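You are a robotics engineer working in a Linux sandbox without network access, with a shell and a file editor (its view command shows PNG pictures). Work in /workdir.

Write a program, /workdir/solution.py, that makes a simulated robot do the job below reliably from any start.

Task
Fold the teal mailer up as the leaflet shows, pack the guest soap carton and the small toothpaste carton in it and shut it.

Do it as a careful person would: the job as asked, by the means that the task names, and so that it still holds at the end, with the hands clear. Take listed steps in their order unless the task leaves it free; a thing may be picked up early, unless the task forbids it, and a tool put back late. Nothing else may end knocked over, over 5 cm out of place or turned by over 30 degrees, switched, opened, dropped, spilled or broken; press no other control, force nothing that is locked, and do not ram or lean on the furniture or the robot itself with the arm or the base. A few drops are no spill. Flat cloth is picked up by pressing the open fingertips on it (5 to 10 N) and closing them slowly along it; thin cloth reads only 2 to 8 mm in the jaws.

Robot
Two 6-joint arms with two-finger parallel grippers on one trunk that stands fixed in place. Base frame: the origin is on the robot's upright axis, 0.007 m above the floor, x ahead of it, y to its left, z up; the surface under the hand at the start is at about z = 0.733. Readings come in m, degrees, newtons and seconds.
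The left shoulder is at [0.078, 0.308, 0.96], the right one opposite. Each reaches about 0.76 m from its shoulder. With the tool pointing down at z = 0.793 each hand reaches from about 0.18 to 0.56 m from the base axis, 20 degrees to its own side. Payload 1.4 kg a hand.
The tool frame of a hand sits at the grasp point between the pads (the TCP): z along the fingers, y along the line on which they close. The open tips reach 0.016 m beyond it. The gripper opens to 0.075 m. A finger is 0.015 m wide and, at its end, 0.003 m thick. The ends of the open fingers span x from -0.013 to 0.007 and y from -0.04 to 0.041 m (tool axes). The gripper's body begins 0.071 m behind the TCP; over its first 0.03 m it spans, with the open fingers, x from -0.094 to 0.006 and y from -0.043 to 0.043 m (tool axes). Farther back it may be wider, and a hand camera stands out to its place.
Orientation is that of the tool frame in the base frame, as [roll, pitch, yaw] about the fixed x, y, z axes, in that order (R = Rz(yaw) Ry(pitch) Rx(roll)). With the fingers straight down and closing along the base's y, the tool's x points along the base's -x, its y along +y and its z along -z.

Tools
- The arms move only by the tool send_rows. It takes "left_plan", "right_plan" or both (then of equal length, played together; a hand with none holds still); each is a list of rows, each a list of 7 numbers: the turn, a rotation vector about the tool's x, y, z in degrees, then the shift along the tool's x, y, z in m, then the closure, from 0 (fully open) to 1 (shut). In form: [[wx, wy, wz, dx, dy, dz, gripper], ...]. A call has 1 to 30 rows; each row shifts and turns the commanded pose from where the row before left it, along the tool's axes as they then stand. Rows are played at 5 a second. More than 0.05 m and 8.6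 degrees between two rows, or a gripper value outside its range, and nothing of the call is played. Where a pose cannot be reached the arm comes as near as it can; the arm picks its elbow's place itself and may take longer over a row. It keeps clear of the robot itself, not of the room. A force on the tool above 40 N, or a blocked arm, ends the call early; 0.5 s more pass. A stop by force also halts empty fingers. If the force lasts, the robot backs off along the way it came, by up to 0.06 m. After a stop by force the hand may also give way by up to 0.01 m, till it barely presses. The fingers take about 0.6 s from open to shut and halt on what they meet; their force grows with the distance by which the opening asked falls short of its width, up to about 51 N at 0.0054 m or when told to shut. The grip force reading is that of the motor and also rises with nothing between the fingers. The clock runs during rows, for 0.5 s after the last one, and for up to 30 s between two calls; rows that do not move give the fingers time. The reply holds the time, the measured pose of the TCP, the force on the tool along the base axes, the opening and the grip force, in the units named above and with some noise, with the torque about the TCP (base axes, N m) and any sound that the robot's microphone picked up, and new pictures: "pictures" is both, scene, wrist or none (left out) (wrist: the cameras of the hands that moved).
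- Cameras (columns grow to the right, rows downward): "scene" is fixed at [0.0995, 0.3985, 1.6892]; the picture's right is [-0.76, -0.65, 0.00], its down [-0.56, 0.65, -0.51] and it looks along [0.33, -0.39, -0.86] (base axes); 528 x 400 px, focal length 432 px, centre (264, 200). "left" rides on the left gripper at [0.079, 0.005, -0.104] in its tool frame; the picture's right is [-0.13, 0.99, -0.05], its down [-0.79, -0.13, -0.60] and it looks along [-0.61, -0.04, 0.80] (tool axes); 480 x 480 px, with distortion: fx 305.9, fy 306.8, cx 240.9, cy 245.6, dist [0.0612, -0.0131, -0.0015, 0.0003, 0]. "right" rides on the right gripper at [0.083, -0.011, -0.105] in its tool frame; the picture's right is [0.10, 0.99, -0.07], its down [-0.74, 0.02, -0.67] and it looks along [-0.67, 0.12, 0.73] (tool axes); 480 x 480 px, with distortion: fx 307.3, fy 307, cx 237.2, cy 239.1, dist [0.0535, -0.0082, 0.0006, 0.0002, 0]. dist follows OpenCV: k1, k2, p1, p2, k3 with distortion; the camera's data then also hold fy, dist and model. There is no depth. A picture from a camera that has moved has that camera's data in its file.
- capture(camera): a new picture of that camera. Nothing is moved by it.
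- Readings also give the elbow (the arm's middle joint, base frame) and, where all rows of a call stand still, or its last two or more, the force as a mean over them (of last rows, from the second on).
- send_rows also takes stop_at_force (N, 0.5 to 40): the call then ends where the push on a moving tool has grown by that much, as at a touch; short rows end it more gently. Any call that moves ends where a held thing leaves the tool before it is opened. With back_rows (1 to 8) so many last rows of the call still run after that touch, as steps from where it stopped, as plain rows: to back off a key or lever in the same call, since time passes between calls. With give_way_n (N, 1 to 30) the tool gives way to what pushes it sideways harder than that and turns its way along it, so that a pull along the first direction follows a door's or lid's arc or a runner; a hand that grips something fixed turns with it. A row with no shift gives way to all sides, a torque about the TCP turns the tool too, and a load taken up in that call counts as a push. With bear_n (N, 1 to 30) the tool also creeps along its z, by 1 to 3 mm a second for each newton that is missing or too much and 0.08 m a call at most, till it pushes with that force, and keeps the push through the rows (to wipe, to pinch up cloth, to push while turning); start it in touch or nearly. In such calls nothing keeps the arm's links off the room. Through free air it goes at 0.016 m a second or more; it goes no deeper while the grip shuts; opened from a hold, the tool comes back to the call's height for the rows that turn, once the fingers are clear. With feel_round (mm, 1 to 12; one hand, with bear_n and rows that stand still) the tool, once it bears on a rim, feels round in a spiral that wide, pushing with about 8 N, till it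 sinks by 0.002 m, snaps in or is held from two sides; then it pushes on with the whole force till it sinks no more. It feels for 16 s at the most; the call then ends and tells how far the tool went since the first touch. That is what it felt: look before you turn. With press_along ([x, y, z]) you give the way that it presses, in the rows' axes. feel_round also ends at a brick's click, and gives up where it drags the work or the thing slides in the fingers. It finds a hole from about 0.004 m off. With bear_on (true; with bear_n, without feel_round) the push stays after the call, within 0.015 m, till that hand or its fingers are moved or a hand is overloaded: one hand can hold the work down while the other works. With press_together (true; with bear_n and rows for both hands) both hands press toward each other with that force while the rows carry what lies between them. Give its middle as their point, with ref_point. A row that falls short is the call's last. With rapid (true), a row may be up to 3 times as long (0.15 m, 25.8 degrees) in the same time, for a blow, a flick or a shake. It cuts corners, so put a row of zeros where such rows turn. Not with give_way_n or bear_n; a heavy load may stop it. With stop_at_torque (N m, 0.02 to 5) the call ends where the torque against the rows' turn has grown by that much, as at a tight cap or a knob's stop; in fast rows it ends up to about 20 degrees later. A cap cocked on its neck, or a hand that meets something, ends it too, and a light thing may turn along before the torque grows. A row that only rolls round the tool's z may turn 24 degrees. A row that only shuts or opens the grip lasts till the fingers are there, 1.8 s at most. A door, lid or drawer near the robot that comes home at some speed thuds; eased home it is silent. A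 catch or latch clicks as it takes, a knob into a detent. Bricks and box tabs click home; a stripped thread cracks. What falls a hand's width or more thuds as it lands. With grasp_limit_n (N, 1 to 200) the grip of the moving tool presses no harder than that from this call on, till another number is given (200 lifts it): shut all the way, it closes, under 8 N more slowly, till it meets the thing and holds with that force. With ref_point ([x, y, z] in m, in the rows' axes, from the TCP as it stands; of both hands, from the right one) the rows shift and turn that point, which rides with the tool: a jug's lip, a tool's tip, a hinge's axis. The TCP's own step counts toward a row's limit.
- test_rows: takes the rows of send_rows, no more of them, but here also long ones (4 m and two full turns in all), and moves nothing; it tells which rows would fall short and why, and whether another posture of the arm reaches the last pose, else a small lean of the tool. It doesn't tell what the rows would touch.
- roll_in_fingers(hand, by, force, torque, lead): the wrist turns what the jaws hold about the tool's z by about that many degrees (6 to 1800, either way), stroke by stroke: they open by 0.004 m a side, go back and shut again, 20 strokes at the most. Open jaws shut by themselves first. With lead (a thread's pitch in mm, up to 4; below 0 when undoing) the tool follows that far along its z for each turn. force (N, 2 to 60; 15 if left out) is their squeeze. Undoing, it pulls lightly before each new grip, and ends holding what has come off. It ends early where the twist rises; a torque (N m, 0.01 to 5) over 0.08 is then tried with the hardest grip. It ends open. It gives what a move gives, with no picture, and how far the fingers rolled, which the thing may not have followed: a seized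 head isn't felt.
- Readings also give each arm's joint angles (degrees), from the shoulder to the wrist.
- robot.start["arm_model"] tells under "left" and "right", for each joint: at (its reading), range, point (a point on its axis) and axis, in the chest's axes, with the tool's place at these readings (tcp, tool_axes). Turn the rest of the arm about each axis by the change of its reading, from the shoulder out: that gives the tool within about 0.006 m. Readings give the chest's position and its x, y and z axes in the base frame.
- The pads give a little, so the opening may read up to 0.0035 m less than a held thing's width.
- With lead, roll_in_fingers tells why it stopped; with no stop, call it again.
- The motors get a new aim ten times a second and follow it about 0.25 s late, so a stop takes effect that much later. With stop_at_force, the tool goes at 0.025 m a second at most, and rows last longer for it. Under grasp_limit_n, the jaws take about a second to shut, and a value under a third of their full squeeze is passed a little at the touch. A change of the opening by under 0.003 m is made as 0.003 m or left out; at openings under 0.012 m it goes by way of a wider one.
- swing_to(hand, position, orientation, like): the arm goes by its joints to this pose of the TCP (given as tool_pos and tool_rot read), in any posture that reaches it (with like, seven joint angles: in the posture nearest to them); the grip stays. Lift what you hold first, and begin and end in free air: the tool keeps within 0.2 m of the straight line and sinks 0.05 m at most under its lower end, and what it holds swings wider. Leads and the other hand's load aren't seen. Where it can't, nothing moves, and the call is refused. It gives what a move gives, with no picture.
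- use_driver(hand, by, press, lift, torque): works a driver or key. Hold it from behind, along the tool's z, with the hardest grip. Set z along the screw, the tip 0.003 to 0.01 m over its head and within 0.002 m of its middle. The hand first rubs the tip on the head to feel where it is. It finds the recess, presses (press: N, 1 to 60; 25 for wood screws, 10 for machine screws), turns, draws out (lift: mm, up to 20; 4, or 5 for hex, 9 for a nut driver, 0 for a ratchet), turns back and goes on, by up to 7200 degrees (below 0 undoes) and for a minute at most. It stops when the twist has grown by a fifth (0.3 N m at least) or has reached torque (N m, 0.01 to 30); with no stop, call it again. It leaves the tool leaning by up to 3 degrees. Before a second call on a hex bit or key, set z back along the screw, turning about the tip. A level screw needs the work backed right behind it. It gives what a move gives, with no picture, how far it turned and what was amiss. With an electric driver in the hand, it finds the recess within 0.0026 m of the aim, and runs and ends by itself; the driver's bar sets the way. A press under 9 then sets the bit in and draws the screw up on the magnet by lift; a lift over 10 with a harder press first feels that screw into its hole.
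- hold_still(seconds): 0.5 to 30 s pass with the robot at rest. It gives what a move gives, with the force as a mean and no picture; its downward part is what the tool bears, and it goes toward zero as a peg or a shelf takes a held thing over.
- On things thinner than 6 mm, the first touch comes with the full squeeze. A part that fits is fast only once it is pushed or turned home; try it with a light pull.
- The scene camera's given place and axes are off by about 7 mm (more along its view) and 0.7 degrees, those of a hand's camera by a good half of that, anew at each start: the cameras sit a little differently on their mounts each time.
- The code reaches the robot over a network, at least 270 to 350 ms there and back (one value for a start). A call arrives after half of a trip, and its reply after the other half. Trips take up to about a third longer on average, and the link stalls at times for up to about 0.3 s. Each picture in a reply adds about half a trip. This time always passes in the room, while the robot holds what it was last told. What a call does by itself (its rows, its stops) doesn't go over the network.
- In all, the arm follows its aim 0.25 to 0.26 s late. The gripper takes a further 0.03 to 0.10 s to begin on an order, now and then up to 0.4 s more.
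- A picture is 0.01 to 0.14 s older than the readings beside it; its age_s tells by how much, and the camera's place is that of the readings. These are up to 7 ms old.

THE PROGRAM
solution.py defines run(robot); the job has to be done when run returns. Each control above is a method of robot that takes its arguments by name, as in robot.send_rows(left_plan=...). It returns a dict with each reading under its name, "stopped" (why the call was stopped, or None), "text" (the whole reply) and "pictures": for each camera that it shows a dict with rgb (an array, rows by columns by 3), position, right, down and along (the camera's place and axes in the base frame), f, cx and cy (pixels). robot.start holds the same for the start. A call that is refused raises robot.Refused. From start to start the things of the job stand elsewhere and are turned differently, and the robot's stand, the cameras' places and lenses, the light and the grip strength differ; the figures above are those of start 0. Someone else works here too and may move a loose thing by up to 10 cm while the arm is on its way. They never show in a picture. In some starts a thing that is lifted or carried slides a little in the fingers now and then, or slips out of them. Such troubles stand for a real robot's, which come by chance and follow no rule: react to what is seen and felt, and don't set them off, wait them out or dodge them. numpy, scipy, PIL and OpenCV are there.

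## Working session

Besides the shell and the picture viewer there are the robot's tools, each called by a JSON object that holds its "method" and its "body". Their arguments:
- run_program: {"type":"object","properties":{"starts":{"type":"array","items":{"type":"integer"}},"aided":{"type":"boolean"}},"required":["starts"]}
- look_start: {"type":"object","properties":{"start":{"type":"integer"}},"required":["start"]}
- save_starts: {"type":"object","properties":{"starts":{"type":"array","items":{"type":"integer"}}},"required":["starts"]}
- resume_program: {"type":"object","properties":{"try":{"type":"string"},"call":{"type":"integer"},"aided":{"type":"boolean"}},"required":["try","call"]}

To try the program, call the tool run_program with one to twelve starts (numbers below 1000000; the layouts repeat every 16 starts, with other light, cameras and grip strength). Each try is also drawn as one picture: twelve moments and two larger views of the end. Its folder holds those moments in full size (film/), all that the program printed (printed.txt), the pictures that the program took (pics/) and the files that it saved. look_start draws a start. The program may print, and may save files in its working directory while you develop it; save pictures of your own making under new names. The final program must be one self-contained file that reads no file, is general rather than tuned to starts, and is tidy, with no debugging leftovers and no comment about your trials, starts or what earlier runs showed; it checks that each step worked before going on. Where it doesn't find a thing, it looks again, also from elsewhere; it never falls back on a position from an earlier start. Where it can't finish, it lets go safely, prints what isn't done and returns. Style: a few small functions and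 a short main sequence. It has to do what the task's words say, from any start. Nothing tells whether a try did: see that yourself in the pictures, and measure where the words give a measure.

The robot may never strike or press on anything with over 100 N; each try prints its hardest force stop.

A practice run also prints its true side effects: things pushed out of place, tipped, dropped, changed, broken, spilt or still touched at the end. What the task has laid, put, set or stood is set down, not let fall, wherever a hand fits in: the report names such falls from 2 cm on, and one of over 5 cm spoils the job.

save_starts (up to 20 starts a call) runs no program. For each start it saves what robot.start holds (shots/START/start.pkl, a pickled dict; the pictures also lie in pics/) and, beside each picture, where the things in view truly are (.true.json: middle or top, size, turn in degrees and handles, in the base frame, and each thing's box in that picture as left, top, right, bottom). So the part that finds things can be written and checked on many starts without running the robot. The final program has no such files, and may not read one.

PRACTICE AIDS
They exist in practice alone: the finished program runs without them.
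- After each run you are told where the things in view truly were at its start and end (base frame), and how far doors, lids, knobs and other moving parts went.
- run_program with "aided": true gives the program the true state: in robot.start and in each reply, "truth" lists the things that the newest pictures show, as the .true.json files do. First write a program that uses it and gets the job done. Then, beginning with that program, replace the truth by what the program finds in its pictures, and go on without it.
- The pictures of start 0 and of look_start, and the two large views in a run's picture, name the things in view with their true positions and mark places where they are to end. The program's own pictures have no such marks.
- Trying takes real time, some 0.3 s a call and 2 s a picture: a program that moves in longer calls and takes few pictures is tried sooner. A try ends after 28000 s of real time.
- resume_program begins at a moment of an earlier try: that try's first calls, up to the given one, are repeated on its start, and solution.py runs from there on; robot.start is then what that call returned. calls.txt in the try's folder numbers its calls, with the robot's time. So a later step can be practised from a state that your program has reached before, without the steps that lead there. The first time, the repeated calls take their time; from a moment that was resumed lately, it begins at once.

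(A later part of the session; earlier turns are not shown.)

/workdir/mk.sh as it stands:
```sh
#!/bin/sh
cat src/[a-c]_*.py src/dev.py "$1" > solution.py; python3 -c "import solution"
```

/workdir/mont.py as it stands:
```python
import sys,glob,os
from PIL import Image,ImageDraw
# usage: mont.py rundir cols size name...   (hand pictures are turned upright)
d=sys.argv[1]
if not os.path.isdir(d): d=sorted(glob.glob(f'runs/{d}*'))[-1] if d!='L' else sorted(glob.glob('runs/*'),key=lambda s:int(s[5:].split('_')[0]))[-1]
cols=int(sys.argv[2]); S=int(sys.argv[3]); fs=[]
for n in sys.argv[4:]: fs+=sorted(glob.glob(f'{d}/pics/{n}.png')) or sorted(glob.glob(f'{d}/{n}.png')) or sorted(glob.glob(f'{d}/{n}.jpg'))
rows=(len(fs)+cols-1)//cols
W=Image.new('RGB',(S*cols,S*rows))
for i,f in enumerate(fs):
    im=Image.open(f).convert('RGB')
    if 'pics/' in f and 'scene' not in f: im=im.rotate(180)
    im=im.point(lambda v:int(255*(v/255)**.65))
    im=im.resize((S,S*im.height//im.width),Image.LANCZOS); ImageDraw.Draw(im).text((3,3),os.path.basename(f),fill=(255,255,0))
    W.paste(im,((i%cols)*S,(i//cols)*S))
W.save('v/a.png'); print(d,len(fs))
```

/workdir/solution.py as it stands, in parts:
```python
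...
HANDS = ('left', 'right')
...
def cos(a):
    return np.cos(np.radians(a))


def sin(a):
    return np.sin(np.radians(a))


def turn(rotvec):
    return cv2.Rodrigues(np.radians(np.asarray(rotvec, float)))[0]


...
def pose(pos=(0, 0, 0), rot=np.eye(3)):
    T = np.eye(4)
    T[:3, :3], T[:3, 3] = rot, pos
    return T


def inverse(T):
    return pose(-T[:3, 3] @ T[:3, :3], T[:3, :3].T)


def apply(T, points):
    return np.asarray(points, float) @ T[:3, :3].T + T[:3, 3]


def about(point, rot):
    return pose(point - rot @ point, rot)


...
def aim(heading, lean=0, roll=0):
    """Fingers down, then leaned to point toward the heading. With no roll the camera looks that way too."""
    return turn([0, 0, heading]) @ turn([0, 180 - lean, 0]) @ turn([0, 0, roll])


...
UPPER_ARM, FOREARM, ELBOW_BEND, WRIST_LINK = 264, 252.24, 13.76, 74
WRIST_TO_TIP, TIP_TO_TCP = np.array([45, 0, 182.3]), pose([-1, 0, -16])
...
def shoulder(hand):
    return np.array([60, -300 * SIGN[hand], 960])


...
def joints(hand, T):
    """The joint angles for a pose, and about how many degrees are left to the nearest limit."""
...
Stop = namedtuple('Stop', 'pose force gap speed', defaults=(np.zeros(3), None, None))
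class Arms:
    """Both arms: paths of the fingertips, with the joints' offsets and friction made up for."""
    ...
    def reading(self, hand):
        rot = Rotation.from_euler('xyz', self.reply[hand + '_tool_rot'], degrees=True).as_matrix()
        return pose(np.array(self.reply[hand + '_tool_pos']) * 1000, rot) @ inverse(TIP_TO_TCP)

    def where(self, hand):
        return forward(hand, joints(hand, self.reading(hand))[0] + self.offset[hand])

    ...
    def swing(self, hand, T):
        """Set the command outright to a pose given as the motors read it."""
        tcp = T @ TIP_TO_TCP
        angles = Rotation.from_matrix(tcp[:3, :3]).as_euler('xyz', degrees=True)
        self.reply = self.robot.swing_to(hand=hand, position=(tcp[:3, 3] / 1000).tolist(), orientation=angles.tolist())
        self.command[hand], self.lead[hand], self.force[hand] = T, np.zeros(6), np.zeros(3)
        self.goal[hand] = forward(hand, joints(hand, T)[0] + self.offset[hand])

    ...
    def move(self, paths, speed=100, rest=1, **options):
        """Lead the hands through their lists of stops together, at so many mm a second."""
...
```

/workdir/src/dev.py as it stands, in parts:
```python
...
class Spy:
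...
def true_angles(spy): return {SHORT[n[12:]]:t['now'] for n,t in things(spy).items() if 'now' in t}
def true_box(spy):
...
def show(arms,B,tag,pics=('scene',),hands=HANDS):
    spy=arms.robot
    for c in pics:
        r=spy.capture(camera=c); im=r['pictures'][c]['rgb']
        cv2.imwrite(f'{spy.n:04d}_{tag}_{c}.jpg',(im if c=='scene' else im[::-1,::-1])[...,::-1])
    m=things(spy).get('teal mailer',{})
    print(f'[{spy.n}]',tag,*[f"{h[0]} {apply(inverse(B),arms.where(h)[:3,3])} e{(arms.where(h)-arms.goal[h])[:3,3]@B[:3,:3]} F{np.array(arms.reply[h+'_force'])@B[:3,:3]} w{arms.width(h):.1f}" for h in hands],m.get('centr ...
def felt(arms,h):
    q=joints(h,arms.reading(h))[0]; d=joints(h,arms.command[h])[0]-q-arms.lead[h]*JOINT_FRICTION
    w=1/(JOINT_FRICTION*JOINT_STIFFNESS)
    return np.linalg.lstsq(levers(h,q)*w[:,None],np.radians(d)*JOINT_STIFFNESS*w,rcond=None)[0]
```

```bash
cd /workdir; cat >> src/dev.py <<'E'
def balls(h,T,gap=75):
    q=joints(h,T)[0]; d=np.array([cos(q[0]),sin(q[0]),0]); k=[shoulder(h)+20*d]
    for L,a in zip((UPPER_ARM,FOREARM,WRIST_LINK),(q[1],q[1]+q[2]-ELBOW_BEND,q[1]+q[2]+q[3])): k.append(k[-1]+L*(sin(a)*d+[0,0,cos(a)]))
    W=pose(k[3],turn([0,0,q[0]])@turn([0,q[1:4].sum(),0])); g=gap/2
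    H=np.array([(80,0,-123,17),(40,0,-125,6),(10,0,-127,6),(-45,0,-135,32),(-45,0,-180,34)]+[(x,s*y,z,r) for s in(1,-1) for x,y,z,r in[(-5,g+3,-15,8),(-14,g+5,-38,13),(-10,g+3,-60,15),(-55,g+3,-65,15),(-15,20,-92,23),(-72,20,-88,23)]])
    out=[(*apply(W,p[:3]),p[3]) for p in[(-65,0,0,44),(0,0,-74,42)]]+[(*(k[1]+(k[2]-k[1])*t+[0,0,40*(1-t)]),50) for t in np.linspace(0,.8,6)]
    return np.r_[np.c_[apply(T,H[:,:3]),H[:,3]],out]
BALL='cam stalk stalk body wrist'.split()+2*'tip fing fing2 fback base baseb'.split()+['motor','j4']+['fore']*6
def clearance(T,gap,table):
    b={h:balls(h,T[h],gap[h]) for h in HANDS}; L,R=b['left'],b['right']; o={}
    d=np.linalg.norm(L[:,None,:3]-R[:,:3],axis=-1)-L[:,3,None]-R[:,3]; i,j=divmod(d.argmin(),len(R)); o['arms']=(d.min()-15,BALL[i]+'-'+BALL[j])
    for h in HANDS:
        c=b[h]; d=np.linalg.norm(np.maximum(0,[c[:,0]-168,abs(c[:,1])-380,800-c[:,2],c[:,2]-915]),axis=0)-c[:,3]; o[h[0]+'body']=(d.min()-5,BALL[d.argmin()])
        d=c[:,2]-c[:,3]-table; d[[5,11]]=99; o[h[0]+'table']=(d.min()-5,BALL[d.argmin()])
        q,room=joints(h,T[h]); o[h[0]+'reach']=(room-2,str(q.round()))
    return o
class Fake:
    Refused=KeyError
    def __init__(s,start,table):
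        s.start=dict(start); s.state=dict(start); s.table=table; s.n=0; s.rows=0; s.gap={h:75 for h in HANDS}
        s.T={h:Arms(s).reading(h) for h in HANDS}
    def out(s):
        s.n+=1
        for h in HANDS:
            t=s.T[h]@TIP_TO_TCP; s.state.update({h+'_tool_pos':t[:3,3]/1000,h+'_tool_rot':Rotation.from_matrix(t[:3,:3]).as_euler('xyz',degrees=True),h+'_gripper_width':s.gap[h]/1000})
        return dict(s.state,text='',stopped=None)
    def swing_to(s,hand,position,orientation):
        s.T[hand]=pose(np.array(position)*1000,Rotation.from_euler('xyz',orientation,degrees=True).as_matrix())@inverse(TIP_TO_TCP); return s.out()
    def send_rows(s,**k):
        w={}
        for i in range(len(k.get('left_plan') or k['right_plan'])):
            s.rows+=1
            for h in HANDS:
                if h+'_plan' in k:
                    r=np.array(k[h+'_plan'][i]); s.T[h]=s.T[h]@TIP_TO_TCP@pose(r[3:6]*1000,turn(r[:3]))@inverse(TIP_TO_TCP); s.gap[h]=75*(1-r[6])
                    if np.linalg.norm(r[:3])>8.6 or np.linalg.norm(r[3:6])>.05: print('ROW TOO LONG',r)
            for n,v in clearance(s.T,s.gap,s.table).items():
                if v[0]<w.get(n,(0,))[0]: w[n]=(round(v[0]),v[1],i)
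        if w: print(f'  !! call {s.n+1}',w)
        return s.out()
    def capture(s,**k): return s.out()
    hold_still=capture
def is_dry(arms): return isinstance(arms.robot.r,Fake)
E
cat > dry.py <<'E'
import sys,pickle,json,os
import solution as S
s=sys.argv[1] if len(sys.argv)>1 else '13'
d=pickle.load(open(f'shots/{s}/start.pkl','rb')); t=json.load(open(f'shots/{s}/pics/000_scene.true.json')); d['truth']=t if isinstance(t,list) else t['things']
os.makedirs('/tmp/dry',exist_ok=True); os.chdir('/tmp/dry')
f=S.Fake(d,[x for x in d['truth'] if x['name']=='teal mailer'][0]['foot_top_z'][0]*1000); S.run(f); print('rows',f.rows,'calls',f.n)
E
cat > e4.py <<'E'
def run(robot):
    arms=Arms(Spy(robot)); spy=arms.robot
    arms.offset={'left':np.array([-0.9,-1.2,2.1,-2.5,-2.2,-1.8]),'right':np.array([-0.3,-0.9,1.3,-1.3,-0.2,1.1])}
    B=pose([405,-54.3,738.2],turn([0,0,-95.4]))
    for h in HANDS: arms.swing(h,arms.reading(h))
    P=lambda p,R,f=(0,0,0),gap=None,v=None:Stop(B@pose(p,R),B[:3,:3]@f,gap,v)
    G=30
    F=lambda p,R,s,f=(0,0,0),v=None:Stop(B@pose(p,R)@pose([-5,s*G/2,0]),B[:3,:3]@f,G,v)
    def rep(t,s):
        if not is_dry(arms): print(spy.n,t,apply(inverse(B),(arms.where('right')@pose([5,-G/2*s,0]))[:3,3]),felt(arms,'right')@B[:3,:3],*[f'{k}={v}' for k,v in true_angles(spy).items() if abs(v)>1.5],(inverse(B)@true_box(spy))[:2,3])
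    RL=aim(0,38)
    H=lambda x,y,f=20:[P([x,y,30],RL,gap=60),P([x,y,-2],RL,v=40),P([x,y,0],RL,[0,0,-f])]
    arms.move({'left':[P([-20,15,80],RL,gap=60)]+H(0,10,8),'right':[P([250,50,120],aim(170,35))]})
    B=pose([350,0,738.2],turn([0,0,-90]))
    arms.move({'left':H(0,10,8)[2:]},speed=40); show(arms,B,'drag',('scene',),['left'])
    if not is_dry(arms): B=true_box(spy)
    arms.move({'left':[P([0,10,0],RL)]+H(25,10)})
    N=7; R=turn([0,0,-20])@turn([-8,0,0])@aim(180,38); n=np.array([.33,.94,0]); E=np.array([100,216.9,0])
    arms.move({'right':[F(E+n*7+[0,0,50],R,1),F(E+n*7+[0,0,10],R,1),F(E+n*6-[0,0,5],R,1,v=20)]}); rep('down',1); show(arms,B,'f',('right','scene'),[])
    arms.move({'right':[F(E-n*2-[0,0,5],R,1,-N*n)]}); rep('push',1)
    for a in(0,3,6,10,15,20,25,30,36,45):
        A=about(np.array([0,70,0]),turn([a,0,0]))
        arms.move({'right':[F(apply(A,E-n*2),turn([a/2,0,0])@R,1,A[:3,:3]@(-N*n+[0,0,min(a/6,2)]))]},speed=5 if a<5 else 20); rep(a,1)
    show(arms,B,'f',('scene',),[])
    arms.move({'right':[F([130,230,110],R,1)]},speed=40); rep('rel',1)
    show(arms,B,'f',('scene',),[])
    if not is_dry(arms): B=true_box(spy)
    N=13; R=turn([8,0,0])@aim(180,38); n=np.array([0,-1,0]); E=np.array([45,-118,0])
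    arms.move({'right':[F([230,100,110],aim(180,30),-1),F([200,-100,80],R,-1),F(E+n*7+[0,0,30],R,-1),F(E+n*7+[0,0,10],R,-1),F(E+n*6-[0,0,5],R,-1,v=20)]}); rep('down',-1); show(arms,B,'f',('right','scene'),[])
E
./mk.sh e4.py; python3 dry.py
```

```text
  !! call 4 {'ltable': (-10, 'fing', 6)}
  !! call 5 {'ltable': (-9, 'fing', 0)}
[6] drag l [-29.7  -7.5 -21.6] e[-29.7 -17.5 -21.6] F[-0.2  0.   0.9] w60.0 [0.405, -0.054, 0.738] -95.0 0 
  !! call 7 {'ltable': (-43, 'fing', 15)}
  !! call 8 {'ltable': (-43, 'fing', 0)}
[10] f [0.405, -0.054, 0.738] -95.0 0 
  !! call 11 {'ltable': (-43, 'fing', 0)}
  !! call 12 {'ltable': (-43, 'fing', 0)}
  !! call 13 {'ltable': (-43, 'fing', 0)}
  !! call 14 {'ltable': (-43, 'fing', 0)}
  !! call 15 {'ltable': (-43, 'fing', 0)}
  !! call 16 {'ltable': (-43, 'fing', 0)}
  !! call 17 {'ltable': (-43, 'fing', 0)}
  !! call 18 {'ltable': (-43, 'fing', 0)}
  !! call 19 {'ltable': (-43, 'fing', 0)}
  !! call 20 {'ltable': (-43, 'fing', 0)}
  !! call 21 {'ltable': (-43, 'fing', 0)}
[22] f [0.405, -0.054, 0.738] -95.0 0 
  !! call 23 {'ltable': (-43, 'fing', 0)}
[24] f [0.405, -0.054, 0.738] -95.0 0 
  !! call 25 {'ltable': (-43, 'fing', 0)}
  !! call 26 {'ltable': (-43, 'fing', 0)}
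[28] f [0.405, -0.054, 0.738] -95.0 0 
rows 187 calls 28
```

```bash
cd /workdir; python3 - <<'E'
s=open('src/dev.py').read()
s=s.replace("""            for n,v in clearance(s.T,s.gap,s.table).items():
""","""                    s.G[h]=GOALS[h].pop(0) if GOALS[h] and r[:6].any() else s.G[h]
            for n,v in [x for x in clearance(s.T,s.gap,s.table).items() if 'table' not in x[0]]+list(clearance(s.G,s.gap,s.table).items()):
""").replace("""for h in HANDS}
    def out(s)""","""for h in HANDS}; s.G=dict(s.T)
    def out(s)""").replace("""        if w: print(f'  !! call""","""        if i<29: GOALS['left'].clear(); GOALS['right'].clear()
        if w: print(f'  !! call""")
s+='''GOALS={h:[] for h in HANDS}; _row=Arms.row
def _logged(self,hand,T,*a): GOALS[hand].append(T); return _row(self,hand,T,*a)
Arms.row=_logged
'''
open('src/dev.py','w').write(s)
E
./mk.sh e4.py; python3 dry.py | grep -v '^\['
```

```text
rows 187 calls 28
```

{"method": "run_program", "body": {"starts": [13], "aided": true}}

```text
start 13: the program ran to its end; ended at 61 s after 28 calls; force stops 0; side effects: gift box is still touched; gift box front is still touched; picture: runs/020_start13/film.png
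truly, at the start (base frame, m): teal mailer middle [0.405, -0.054, 0.738], turned -95.0 degrees; guest soap carton middle [0.573, 0.145, 0.746], turned 154.0 degrees; teal mailer inside top [0.409, -0.055, 0.74], turned -95.0 degrees; small toothpaste carton middle [0.376, -0.484, 0.746], turned -82.0 degrees; teal mailer right inner wall middle [0.387, -0.248, 0.738], turned to 0.0 degrees (shut 90.0, open 0.0); teal mailer right front ear middle [0.308, -0.161, 0.738], turned to -0.0 degrees (shut 90.0, open 0.0); teal mailer right wall top middle [0.39, -0.214, 0.738], turned to 0.0 degrees (shut 90.0, open 0.0); teal mailer right outer wall middle [0.393, -0.179, 0.738], turned to -0.0 degrees (shut 90.0, open 0.0); teal mailer right back ear middle [0.48, -0.177, 0.738], turned to 0.0 degrees (shut 90.0, open 0.0); teal mailer front wall middle [0.317, -0.046, 0.738], turned to 0.0 degrees (shut 90.0, open 0.0); teal mailer back wall middle [0.493, -0.063, 0.738], turned to -0.0 degrees (shut 90.0, open 0.0); teal mailer right lid wing middle [0.569, -0.175, 0.738], turned to 0.0 degrees (shut 90.0, open 0.0); teal mailer left front ear middle [0.329, 0.068, 0.738], turned to -0.0 degrees (shut 90.0, open 0.0); teal mailer lid middle [0.579, -0.071, 0.738], turned to -0.0 degrees (shut 90.0, open 0.0); teal mailer left inner wall middle [0.423, 0.139, 0.738], turned to 0.0 degrees (shut 90.0, open 0.0); teal mailer left outer wall middle [0.416, 0.07, 0.738], turned to -0.0 degrees (shut 90.0, open 0.0)
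truly, at the end (base frame, m): teal mailer middle [0.376, -0.03, 0.738], turned -97.0 degrees; guest soap carton middle [0.573, 0.145, 0.746], turned 154.0 degrees; teal mailer inside top [0.38, -0.03, 0.74], turned -97.0 degrees; small toothpaste carton middle [0.376, -0.484, 0.746], turned -82.0 degrees; teal mailer front wall middle [0.289, -0.018, 0.738], turned to -0.1 degrees (shut 90.0, open 0.0); teal mailer right front ear middle [0.275, -0.133, 0.739], turned to 0.5 degrees (shut 90.0, open 0.0); teal mailer back wall middle [0.463, -0.041, 0.738], turned to 0.0 degrees (shut 90.0, open 0.0); teal mailer right outer wall middle [0.36, -0.154, 0.738], turned to 0.0 degrees (shut 90.0, open 0.0); teal mailer left outer wall middle [0.392, 0.094, 0.738], turned to 0.0 degrees (shut 90.0, open 0.0); teal mailer right back ear middle [0.447, -0.155, 0.739], turned to 0.0 degrees (shut 90.0, open 0.0); teal mailer left back ear middle [0.477, 0.073, 0.739], turned to 0.0 degrees (shut 90.0, open 0.0); teal mailer right wall top middle [0.355, -0.188, 0.738], turned to 0.0 degrees (shut 90.0, open 0.0); teal mailer left front ear middle [0.305, 0.095, 0.738], turned to 0.0 degrees (shut 90.0, open 0.0); teal mailer left wall top middle [0.397, 0.129, 0.739], turned to -0.0 degrees (shut 90.0, open 0.0); teal mailer lid middle [0.549, -0.052, 0.738], turned to -0.0 degrees (shut 90.0, open 0.0); teal mailer right inner wall middle [0.351, -0.222, 0.739], turned to -0.0 degrees (shut 90.0, open 0.0)
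truly, parts that move: teal mailer right inner wall turns from 90 (shut) to 0 (open) degrees: 0 at the start, 0 to 0 on the way, -0 at the end; teal mailer right front ear turns from 90 (shut) to 0 (open) degrees: -0 at the start, -0 to 0.5 on the way, 0.5 at the end; teal mailer right wall top turns from 90 (shut) to 0 (open) degrees: 0 at the start, 0 to 0 on the way, 0 at the end; teal mailer right outer wall turns from 90 (shut) to 0 (open) degrees: -0 at the start, -0 to -0 on the way, 0 at the end; teal mailer right back ear turns from 90 (shut) to 0 (open) degrees: 0 at the start, 0 to 0 on the way, 0 at the end; teal mailer front wall turns from 90 (shut) to 0 (open) degrees: 0 at the start, -0.1 to 0 on the way, -0.1 at the end; teal mailer back wall turns from 90 (shut) to 0 (open) degrees: -0 at the start, -0 to -0 on the way, 0 at the end; teal mailer right lid wing turns from 90 (shut) to 0 (open) degrees: 0 at the start, 0 to 0 on the way, 0 at the end
[6] drag l [ 6.8 25.2  6.1] e[ 6.8 15.2  6.1] F[1.8 3.1 8.3] w59.7 [0.371, -0.023, 0.738] -97.0 0 
8 down [100.1 220.8   3.4] [-0.7  1.  -1.3] [6.2 5.6]
[10] f [0.376, -0.03, 0.738] -97.0 0 
11 push [ 92.3 206.    4.3] [-2.  -5.  -1.4] [6.2 5.6]
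12 0 [ 85.6 182.5   4.4] [-1.2 -2.2 -1.1] [6.2 5.6]
13 3 [ 85.5 176.2   4.5] [-0.9 -1.7 -1.1] [6.2 5.6]
14 6 [ 85.3 169.4   4.5] [-0.3 -1.4 -0.2] [6.2 5.6]
15 10 [ 85.1 153.    5.9] [ 0.3 -0.1  1.5] [6.2 5.6]
16 15 [ 83.6 149.4  16.7] [0.3 0.1 0.3] [6.2 5.6]
17 20 [ 84.2 145.   25.2] [0.3 0.1 0.6] [6.2 5.6]
18 25 [ 86.  137.9  32.8] [0.1 0.3 0.5] [6.2 5.6]
19 30 [ 88.1 131.9  40.4] [0.  0.2 0.3] [6.2 5.6]
20 36 [ 89.6 123.4  49.7] [0.  0.3 0.3] [6.2 5.6]
21 45 [ 93.1 108.   60.6] [ 0.4 -0.1  1.3] [6.2 5.6]
[22] f [0.376, -0.03, 0.738] -97.0 0 
23 rel [133.4 231.5 109.5] [-0.3 -0.4 -0.1] [6.2 5.6]
[24] f [0.376, -0.03, 0.738] -97.0 0 
26 down [  50.9 -126.8   -0.8] [ -9.6   3.8 -17.7] [0. 0.]
[28] f [0.376, -0.03, 0.738] -97.0 0
```

```bash
cd /workdir; ls runs/012*/*.jpg runs/011*/*.jpg | tr '\n' ' '; python3 mont.py L 2 600 '*right'
```

```text
runs/012_start13/0006_f_scene.jpg runs/012_start13/0007_f_right.jpg runs/012_start13/0017_s_right.jpg runs/012_start13/0020_s_scene.jpg runs/012_start13/0030_e_scene.jpg runs/020_start13 3ls: cannot access 'runs/011*/*.jpg': No such file or directory
```

View /workdir/v/a.png

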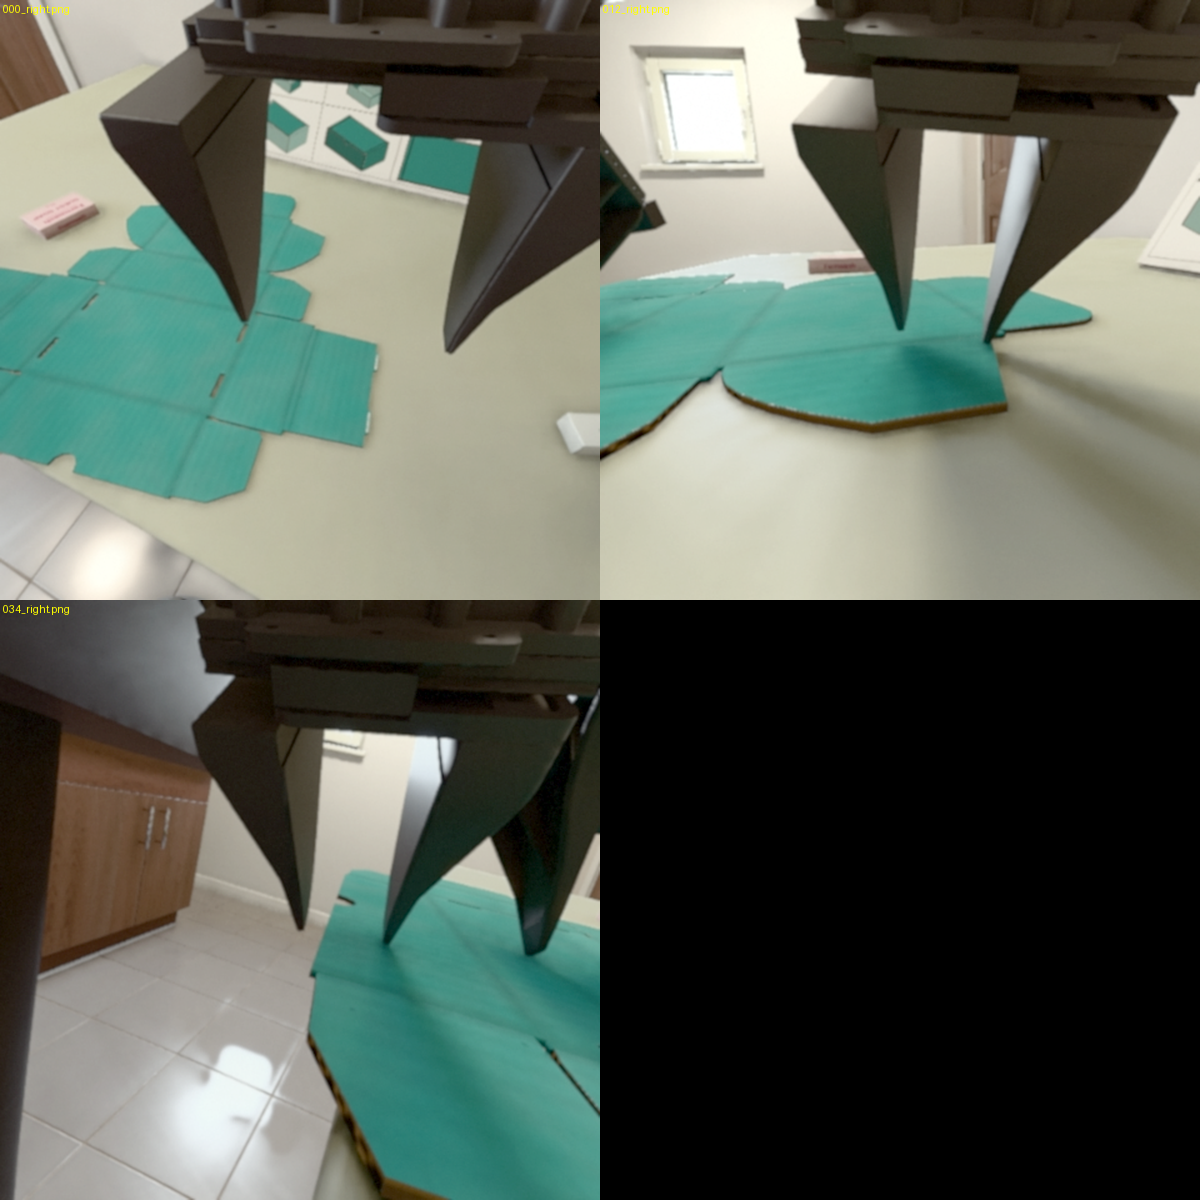

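```bash
cd /workdir; cat rect.py | head -20; python3 - <<'E'
import pickle
d=pickle.load(open('shots/13/start.pkl','rb'))
for c,p in d['pictures'].items(): print(c,{k:(v if k!='rgb' else v.shape) for k,v in p.items()})
for s in range(16):
    d=pickle.load(open(f'shots/{s}/start.pkl','rb')); import json,numpy as np
    t={x['name']:x for x in json.load(open(f'shots/{s}/pics/000_scene.true.json'))['things']} if isinstance(json.load(open(f'shots/{s}/pics/000_scene.true.json')),dict) else {x['name']:x for x in json.load(open(f'shots/{s}/pics/000_scene.true.json'))}
    f=lambda n:(np.int32(np.array(t[n]['centre'][:2])*1000).tolist(),int(t[n]['yaw'])) if n in t else None
    print(s,f('teal mailer'),f('guest soap carton'),f('small toothpaste carton'),'cam',np.round(d['pictures']['scene']['position'],2),'L',np.round(d['left_tool_pos'],2),'R',np.round(d['right_tool_pos'],2))
E
```

```text
import json,pickle,numpy as np,cv2,sys
def truth(s):
    T={}
    for c in ['scene','left','right']:
        for t in json.load(open(f'shots/{s}/pics/000_{c}.true.json'))['things']: T[t['name']]=t
    return T
def proj(p,P):
    d=P-np.array(p['position']); z=d@p['along']; x=d@p['right']/z; y=d@p['down']/z
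    if 'dist' in p:
        k1,k2,p1,p2,k3=p['dist']; r=x*x+y*y; g=1+k1*r+k2*r*r
        x,y=x*g+2*p1*x*y+p2*(r+2*x*x),y*g+p1*(r+2*y*y)+2*p2*x*y
    return np.stack([p['cx']+p['f']*x,p['cy']+p.get('fy',p['f'])*y],-1)
if __name__=='__main__':
    s=int(sys.argv[1]); cam=sys.argv[2]
    d=pickle.load(open(f'shots/{s}/start.pkl','rb')); m=truth(s)['teal mailer']
    a=np.radians(m['yaw']); R=np.array([[np.cos(a),-np.sin(a),0],[np.sin(a),np.cos(a),0],[0,0,1]])
    X,Y=np.meshgrid(np.arange(-250,250,.4),np.arange(320,-160,-.4))
    P=np.stack([X,Y,0*X+1.5],-1)/1000@R.T+m['centre']
    uv=proj(d['pictures'][cam],P).astype(np.float32)
    im=cv2.remap(d['pictures'][cam]['rgb'],uv[...,0],uv[...,1],cv2.INTER_CUBIC)
scene {'position': array([0.3231, 0.4873, 1.7061]), 'right': array([-0.9802, -0.1981,  0.    ]), 'down': array([-0.1642,  0.8124, -0.5595]), 'along': array([ 0.1108, -0.5484, -0.8289]), 'f': 532.7, 'cx': 264.0, 'cy': 200.0, 'age_s': 0.032, 'rgb': (400, 528, 3)}
right {'position': array([ 0.2237, -0.2498,  1.0545]), 'right': array([-0.1706,  0.9852, -0.017 ]), 'down': array([0.7243, 0.1371, 0.6757]), 'along': array([ 0.668,  0.103, -0.737]), 'f': 284.3, 'cx': 226.9, 'cy': 254.4, 'fy': 284.2, 'dist': array([ 0.0889, -0.0376,  0.0002, -0.0006,  0.    ]), 'model': 'radial', 'age_s': 0.028, 'rgb': (480, 480, 3)}
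left {'position': array([0.2869, 0.4651, 1.0547]), 'right': array([0.0703, 0.9974, 0.0109]), 'down': array([ 0.8064, -0.0634,  0.588 ]), 'along': array([ 0.5873, -0.0326, -0.8087]), 'f': 318.4, 'cx': 238.2, 'cy': 238.4, 'fy': 318.5, 'dist': array([ 0.0535, -0.0235,  0.0012,  0.0006,  0.    ]), 'model': 'radial', 'age_s': 0.037, 'rgb': (480, 480, 3)}
0 ([444, -121], -132) ([484, 201], -151) ([358, -400], -116) cam [0.1  0.4  1.69] L [0.37 0.45 0.95] R [ 0.34 -0.26  0.94]
1 ([503, 91], -8) ([384, 393], 153) ([527, -141], 20) cam [0.12 0.58 1.73] L [0.27 0.58 0.95] R [ 0.37 -0.46  0.95]
2 ([470, -225], -137) ([525, 29], 96) ([374, -641], -125) cam [0.41 0.53 1.63] L [0.32 0.35 0.96] R [ 0.27 -0.29  0.96]
3 ([330, 88], -35) ([341, 377], 134) ([429, -298], -176) cam [0.16 0.67 1.5 ] L [0.34 0.19 0.95] R [ 0.27 -0.05  0.99]
4 ([442, -177], -98) ([471, 200], 47) ([475, -546], -32) cam [ 0.15 -0.7   1.66] L [0.31 0.38 0.96] R [ 0.23 -0.61  0.96]
5 ([334, 16], -96) ([343, 321], -84) ([341, -290], -168) cam [0.04 0.81 1.81] L [0.35 0.18 0.96] R [ 0.31 -0.13  0.96]
6 ([465, -96], -54) ([391, 380], -115) ([417, -317], 51) cam [0.08 0.6  1.54] L [0.31 0.11 0.99] R [ 0.3  -0.15  1.02]
7 ([364, -65], -102) ([380, 273], -175) ([270, -404], -104) cam [0.36 0.69 1.41] L [0.32 0.08 0.95] R [ 0.28 -0.18  1.  ]
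8 ([430, 11], -99) ([453, 277], 74) ([395, -333], -123) cam [0.54 0.73 1.53] L [0.27 0.46 0.96] R [ 0.25 -0.1   1.02]
9 ([424, -105], -57) ([490, 276], -65) ([415, -422], -22) cam [0.14 0.44 1.7 ] L [0.36 0.46 0.95] R [ 0.27 -0.58  0.95]
10 ([388, -58], -64) ([424, 211], 70) ([383, -399], -125) cam [0.23 0.56 1.42] L [0.27 0.04 0.98] R [ 0.35 -0.23  0.94]
11 ([284, -149], -91) ([355, 168], -138) ([239, -553], 106) cam [0.28 0.45 1.58] L [ 0.27 -0.01  0.96] R [ 0.32 -0.37  0.98]
12 ([437, -99], -102) ([530, 239], 87) ([558, -360], -51) cam [ 0.11 -0.48  1.73] L [0.36 0.48 0.95] R [ 0.28 -0.57  0.95]
13 ([405, -54], -95) ([573, 145], 154) ([376, -484], -82) cam [0.32 0.49 1.71] L [0.37 0.46 0.95] R [ 0.31 -0.25  0.95]
14 ([328, -65], -102) ([439, 204], -42) ([293, -365], 135) cam [0.05 1.05 2.12] L [0.29 0.42 0.99] R [ 0.31 -0.24  0.95]
15 ([446, -34], -134) ([571, 289], 164) ([435, -338], 107) cam [0.42 0.64 1.45] L [0.31 0.11 0.96] R [ 0.25 -0.48  0.95]
```

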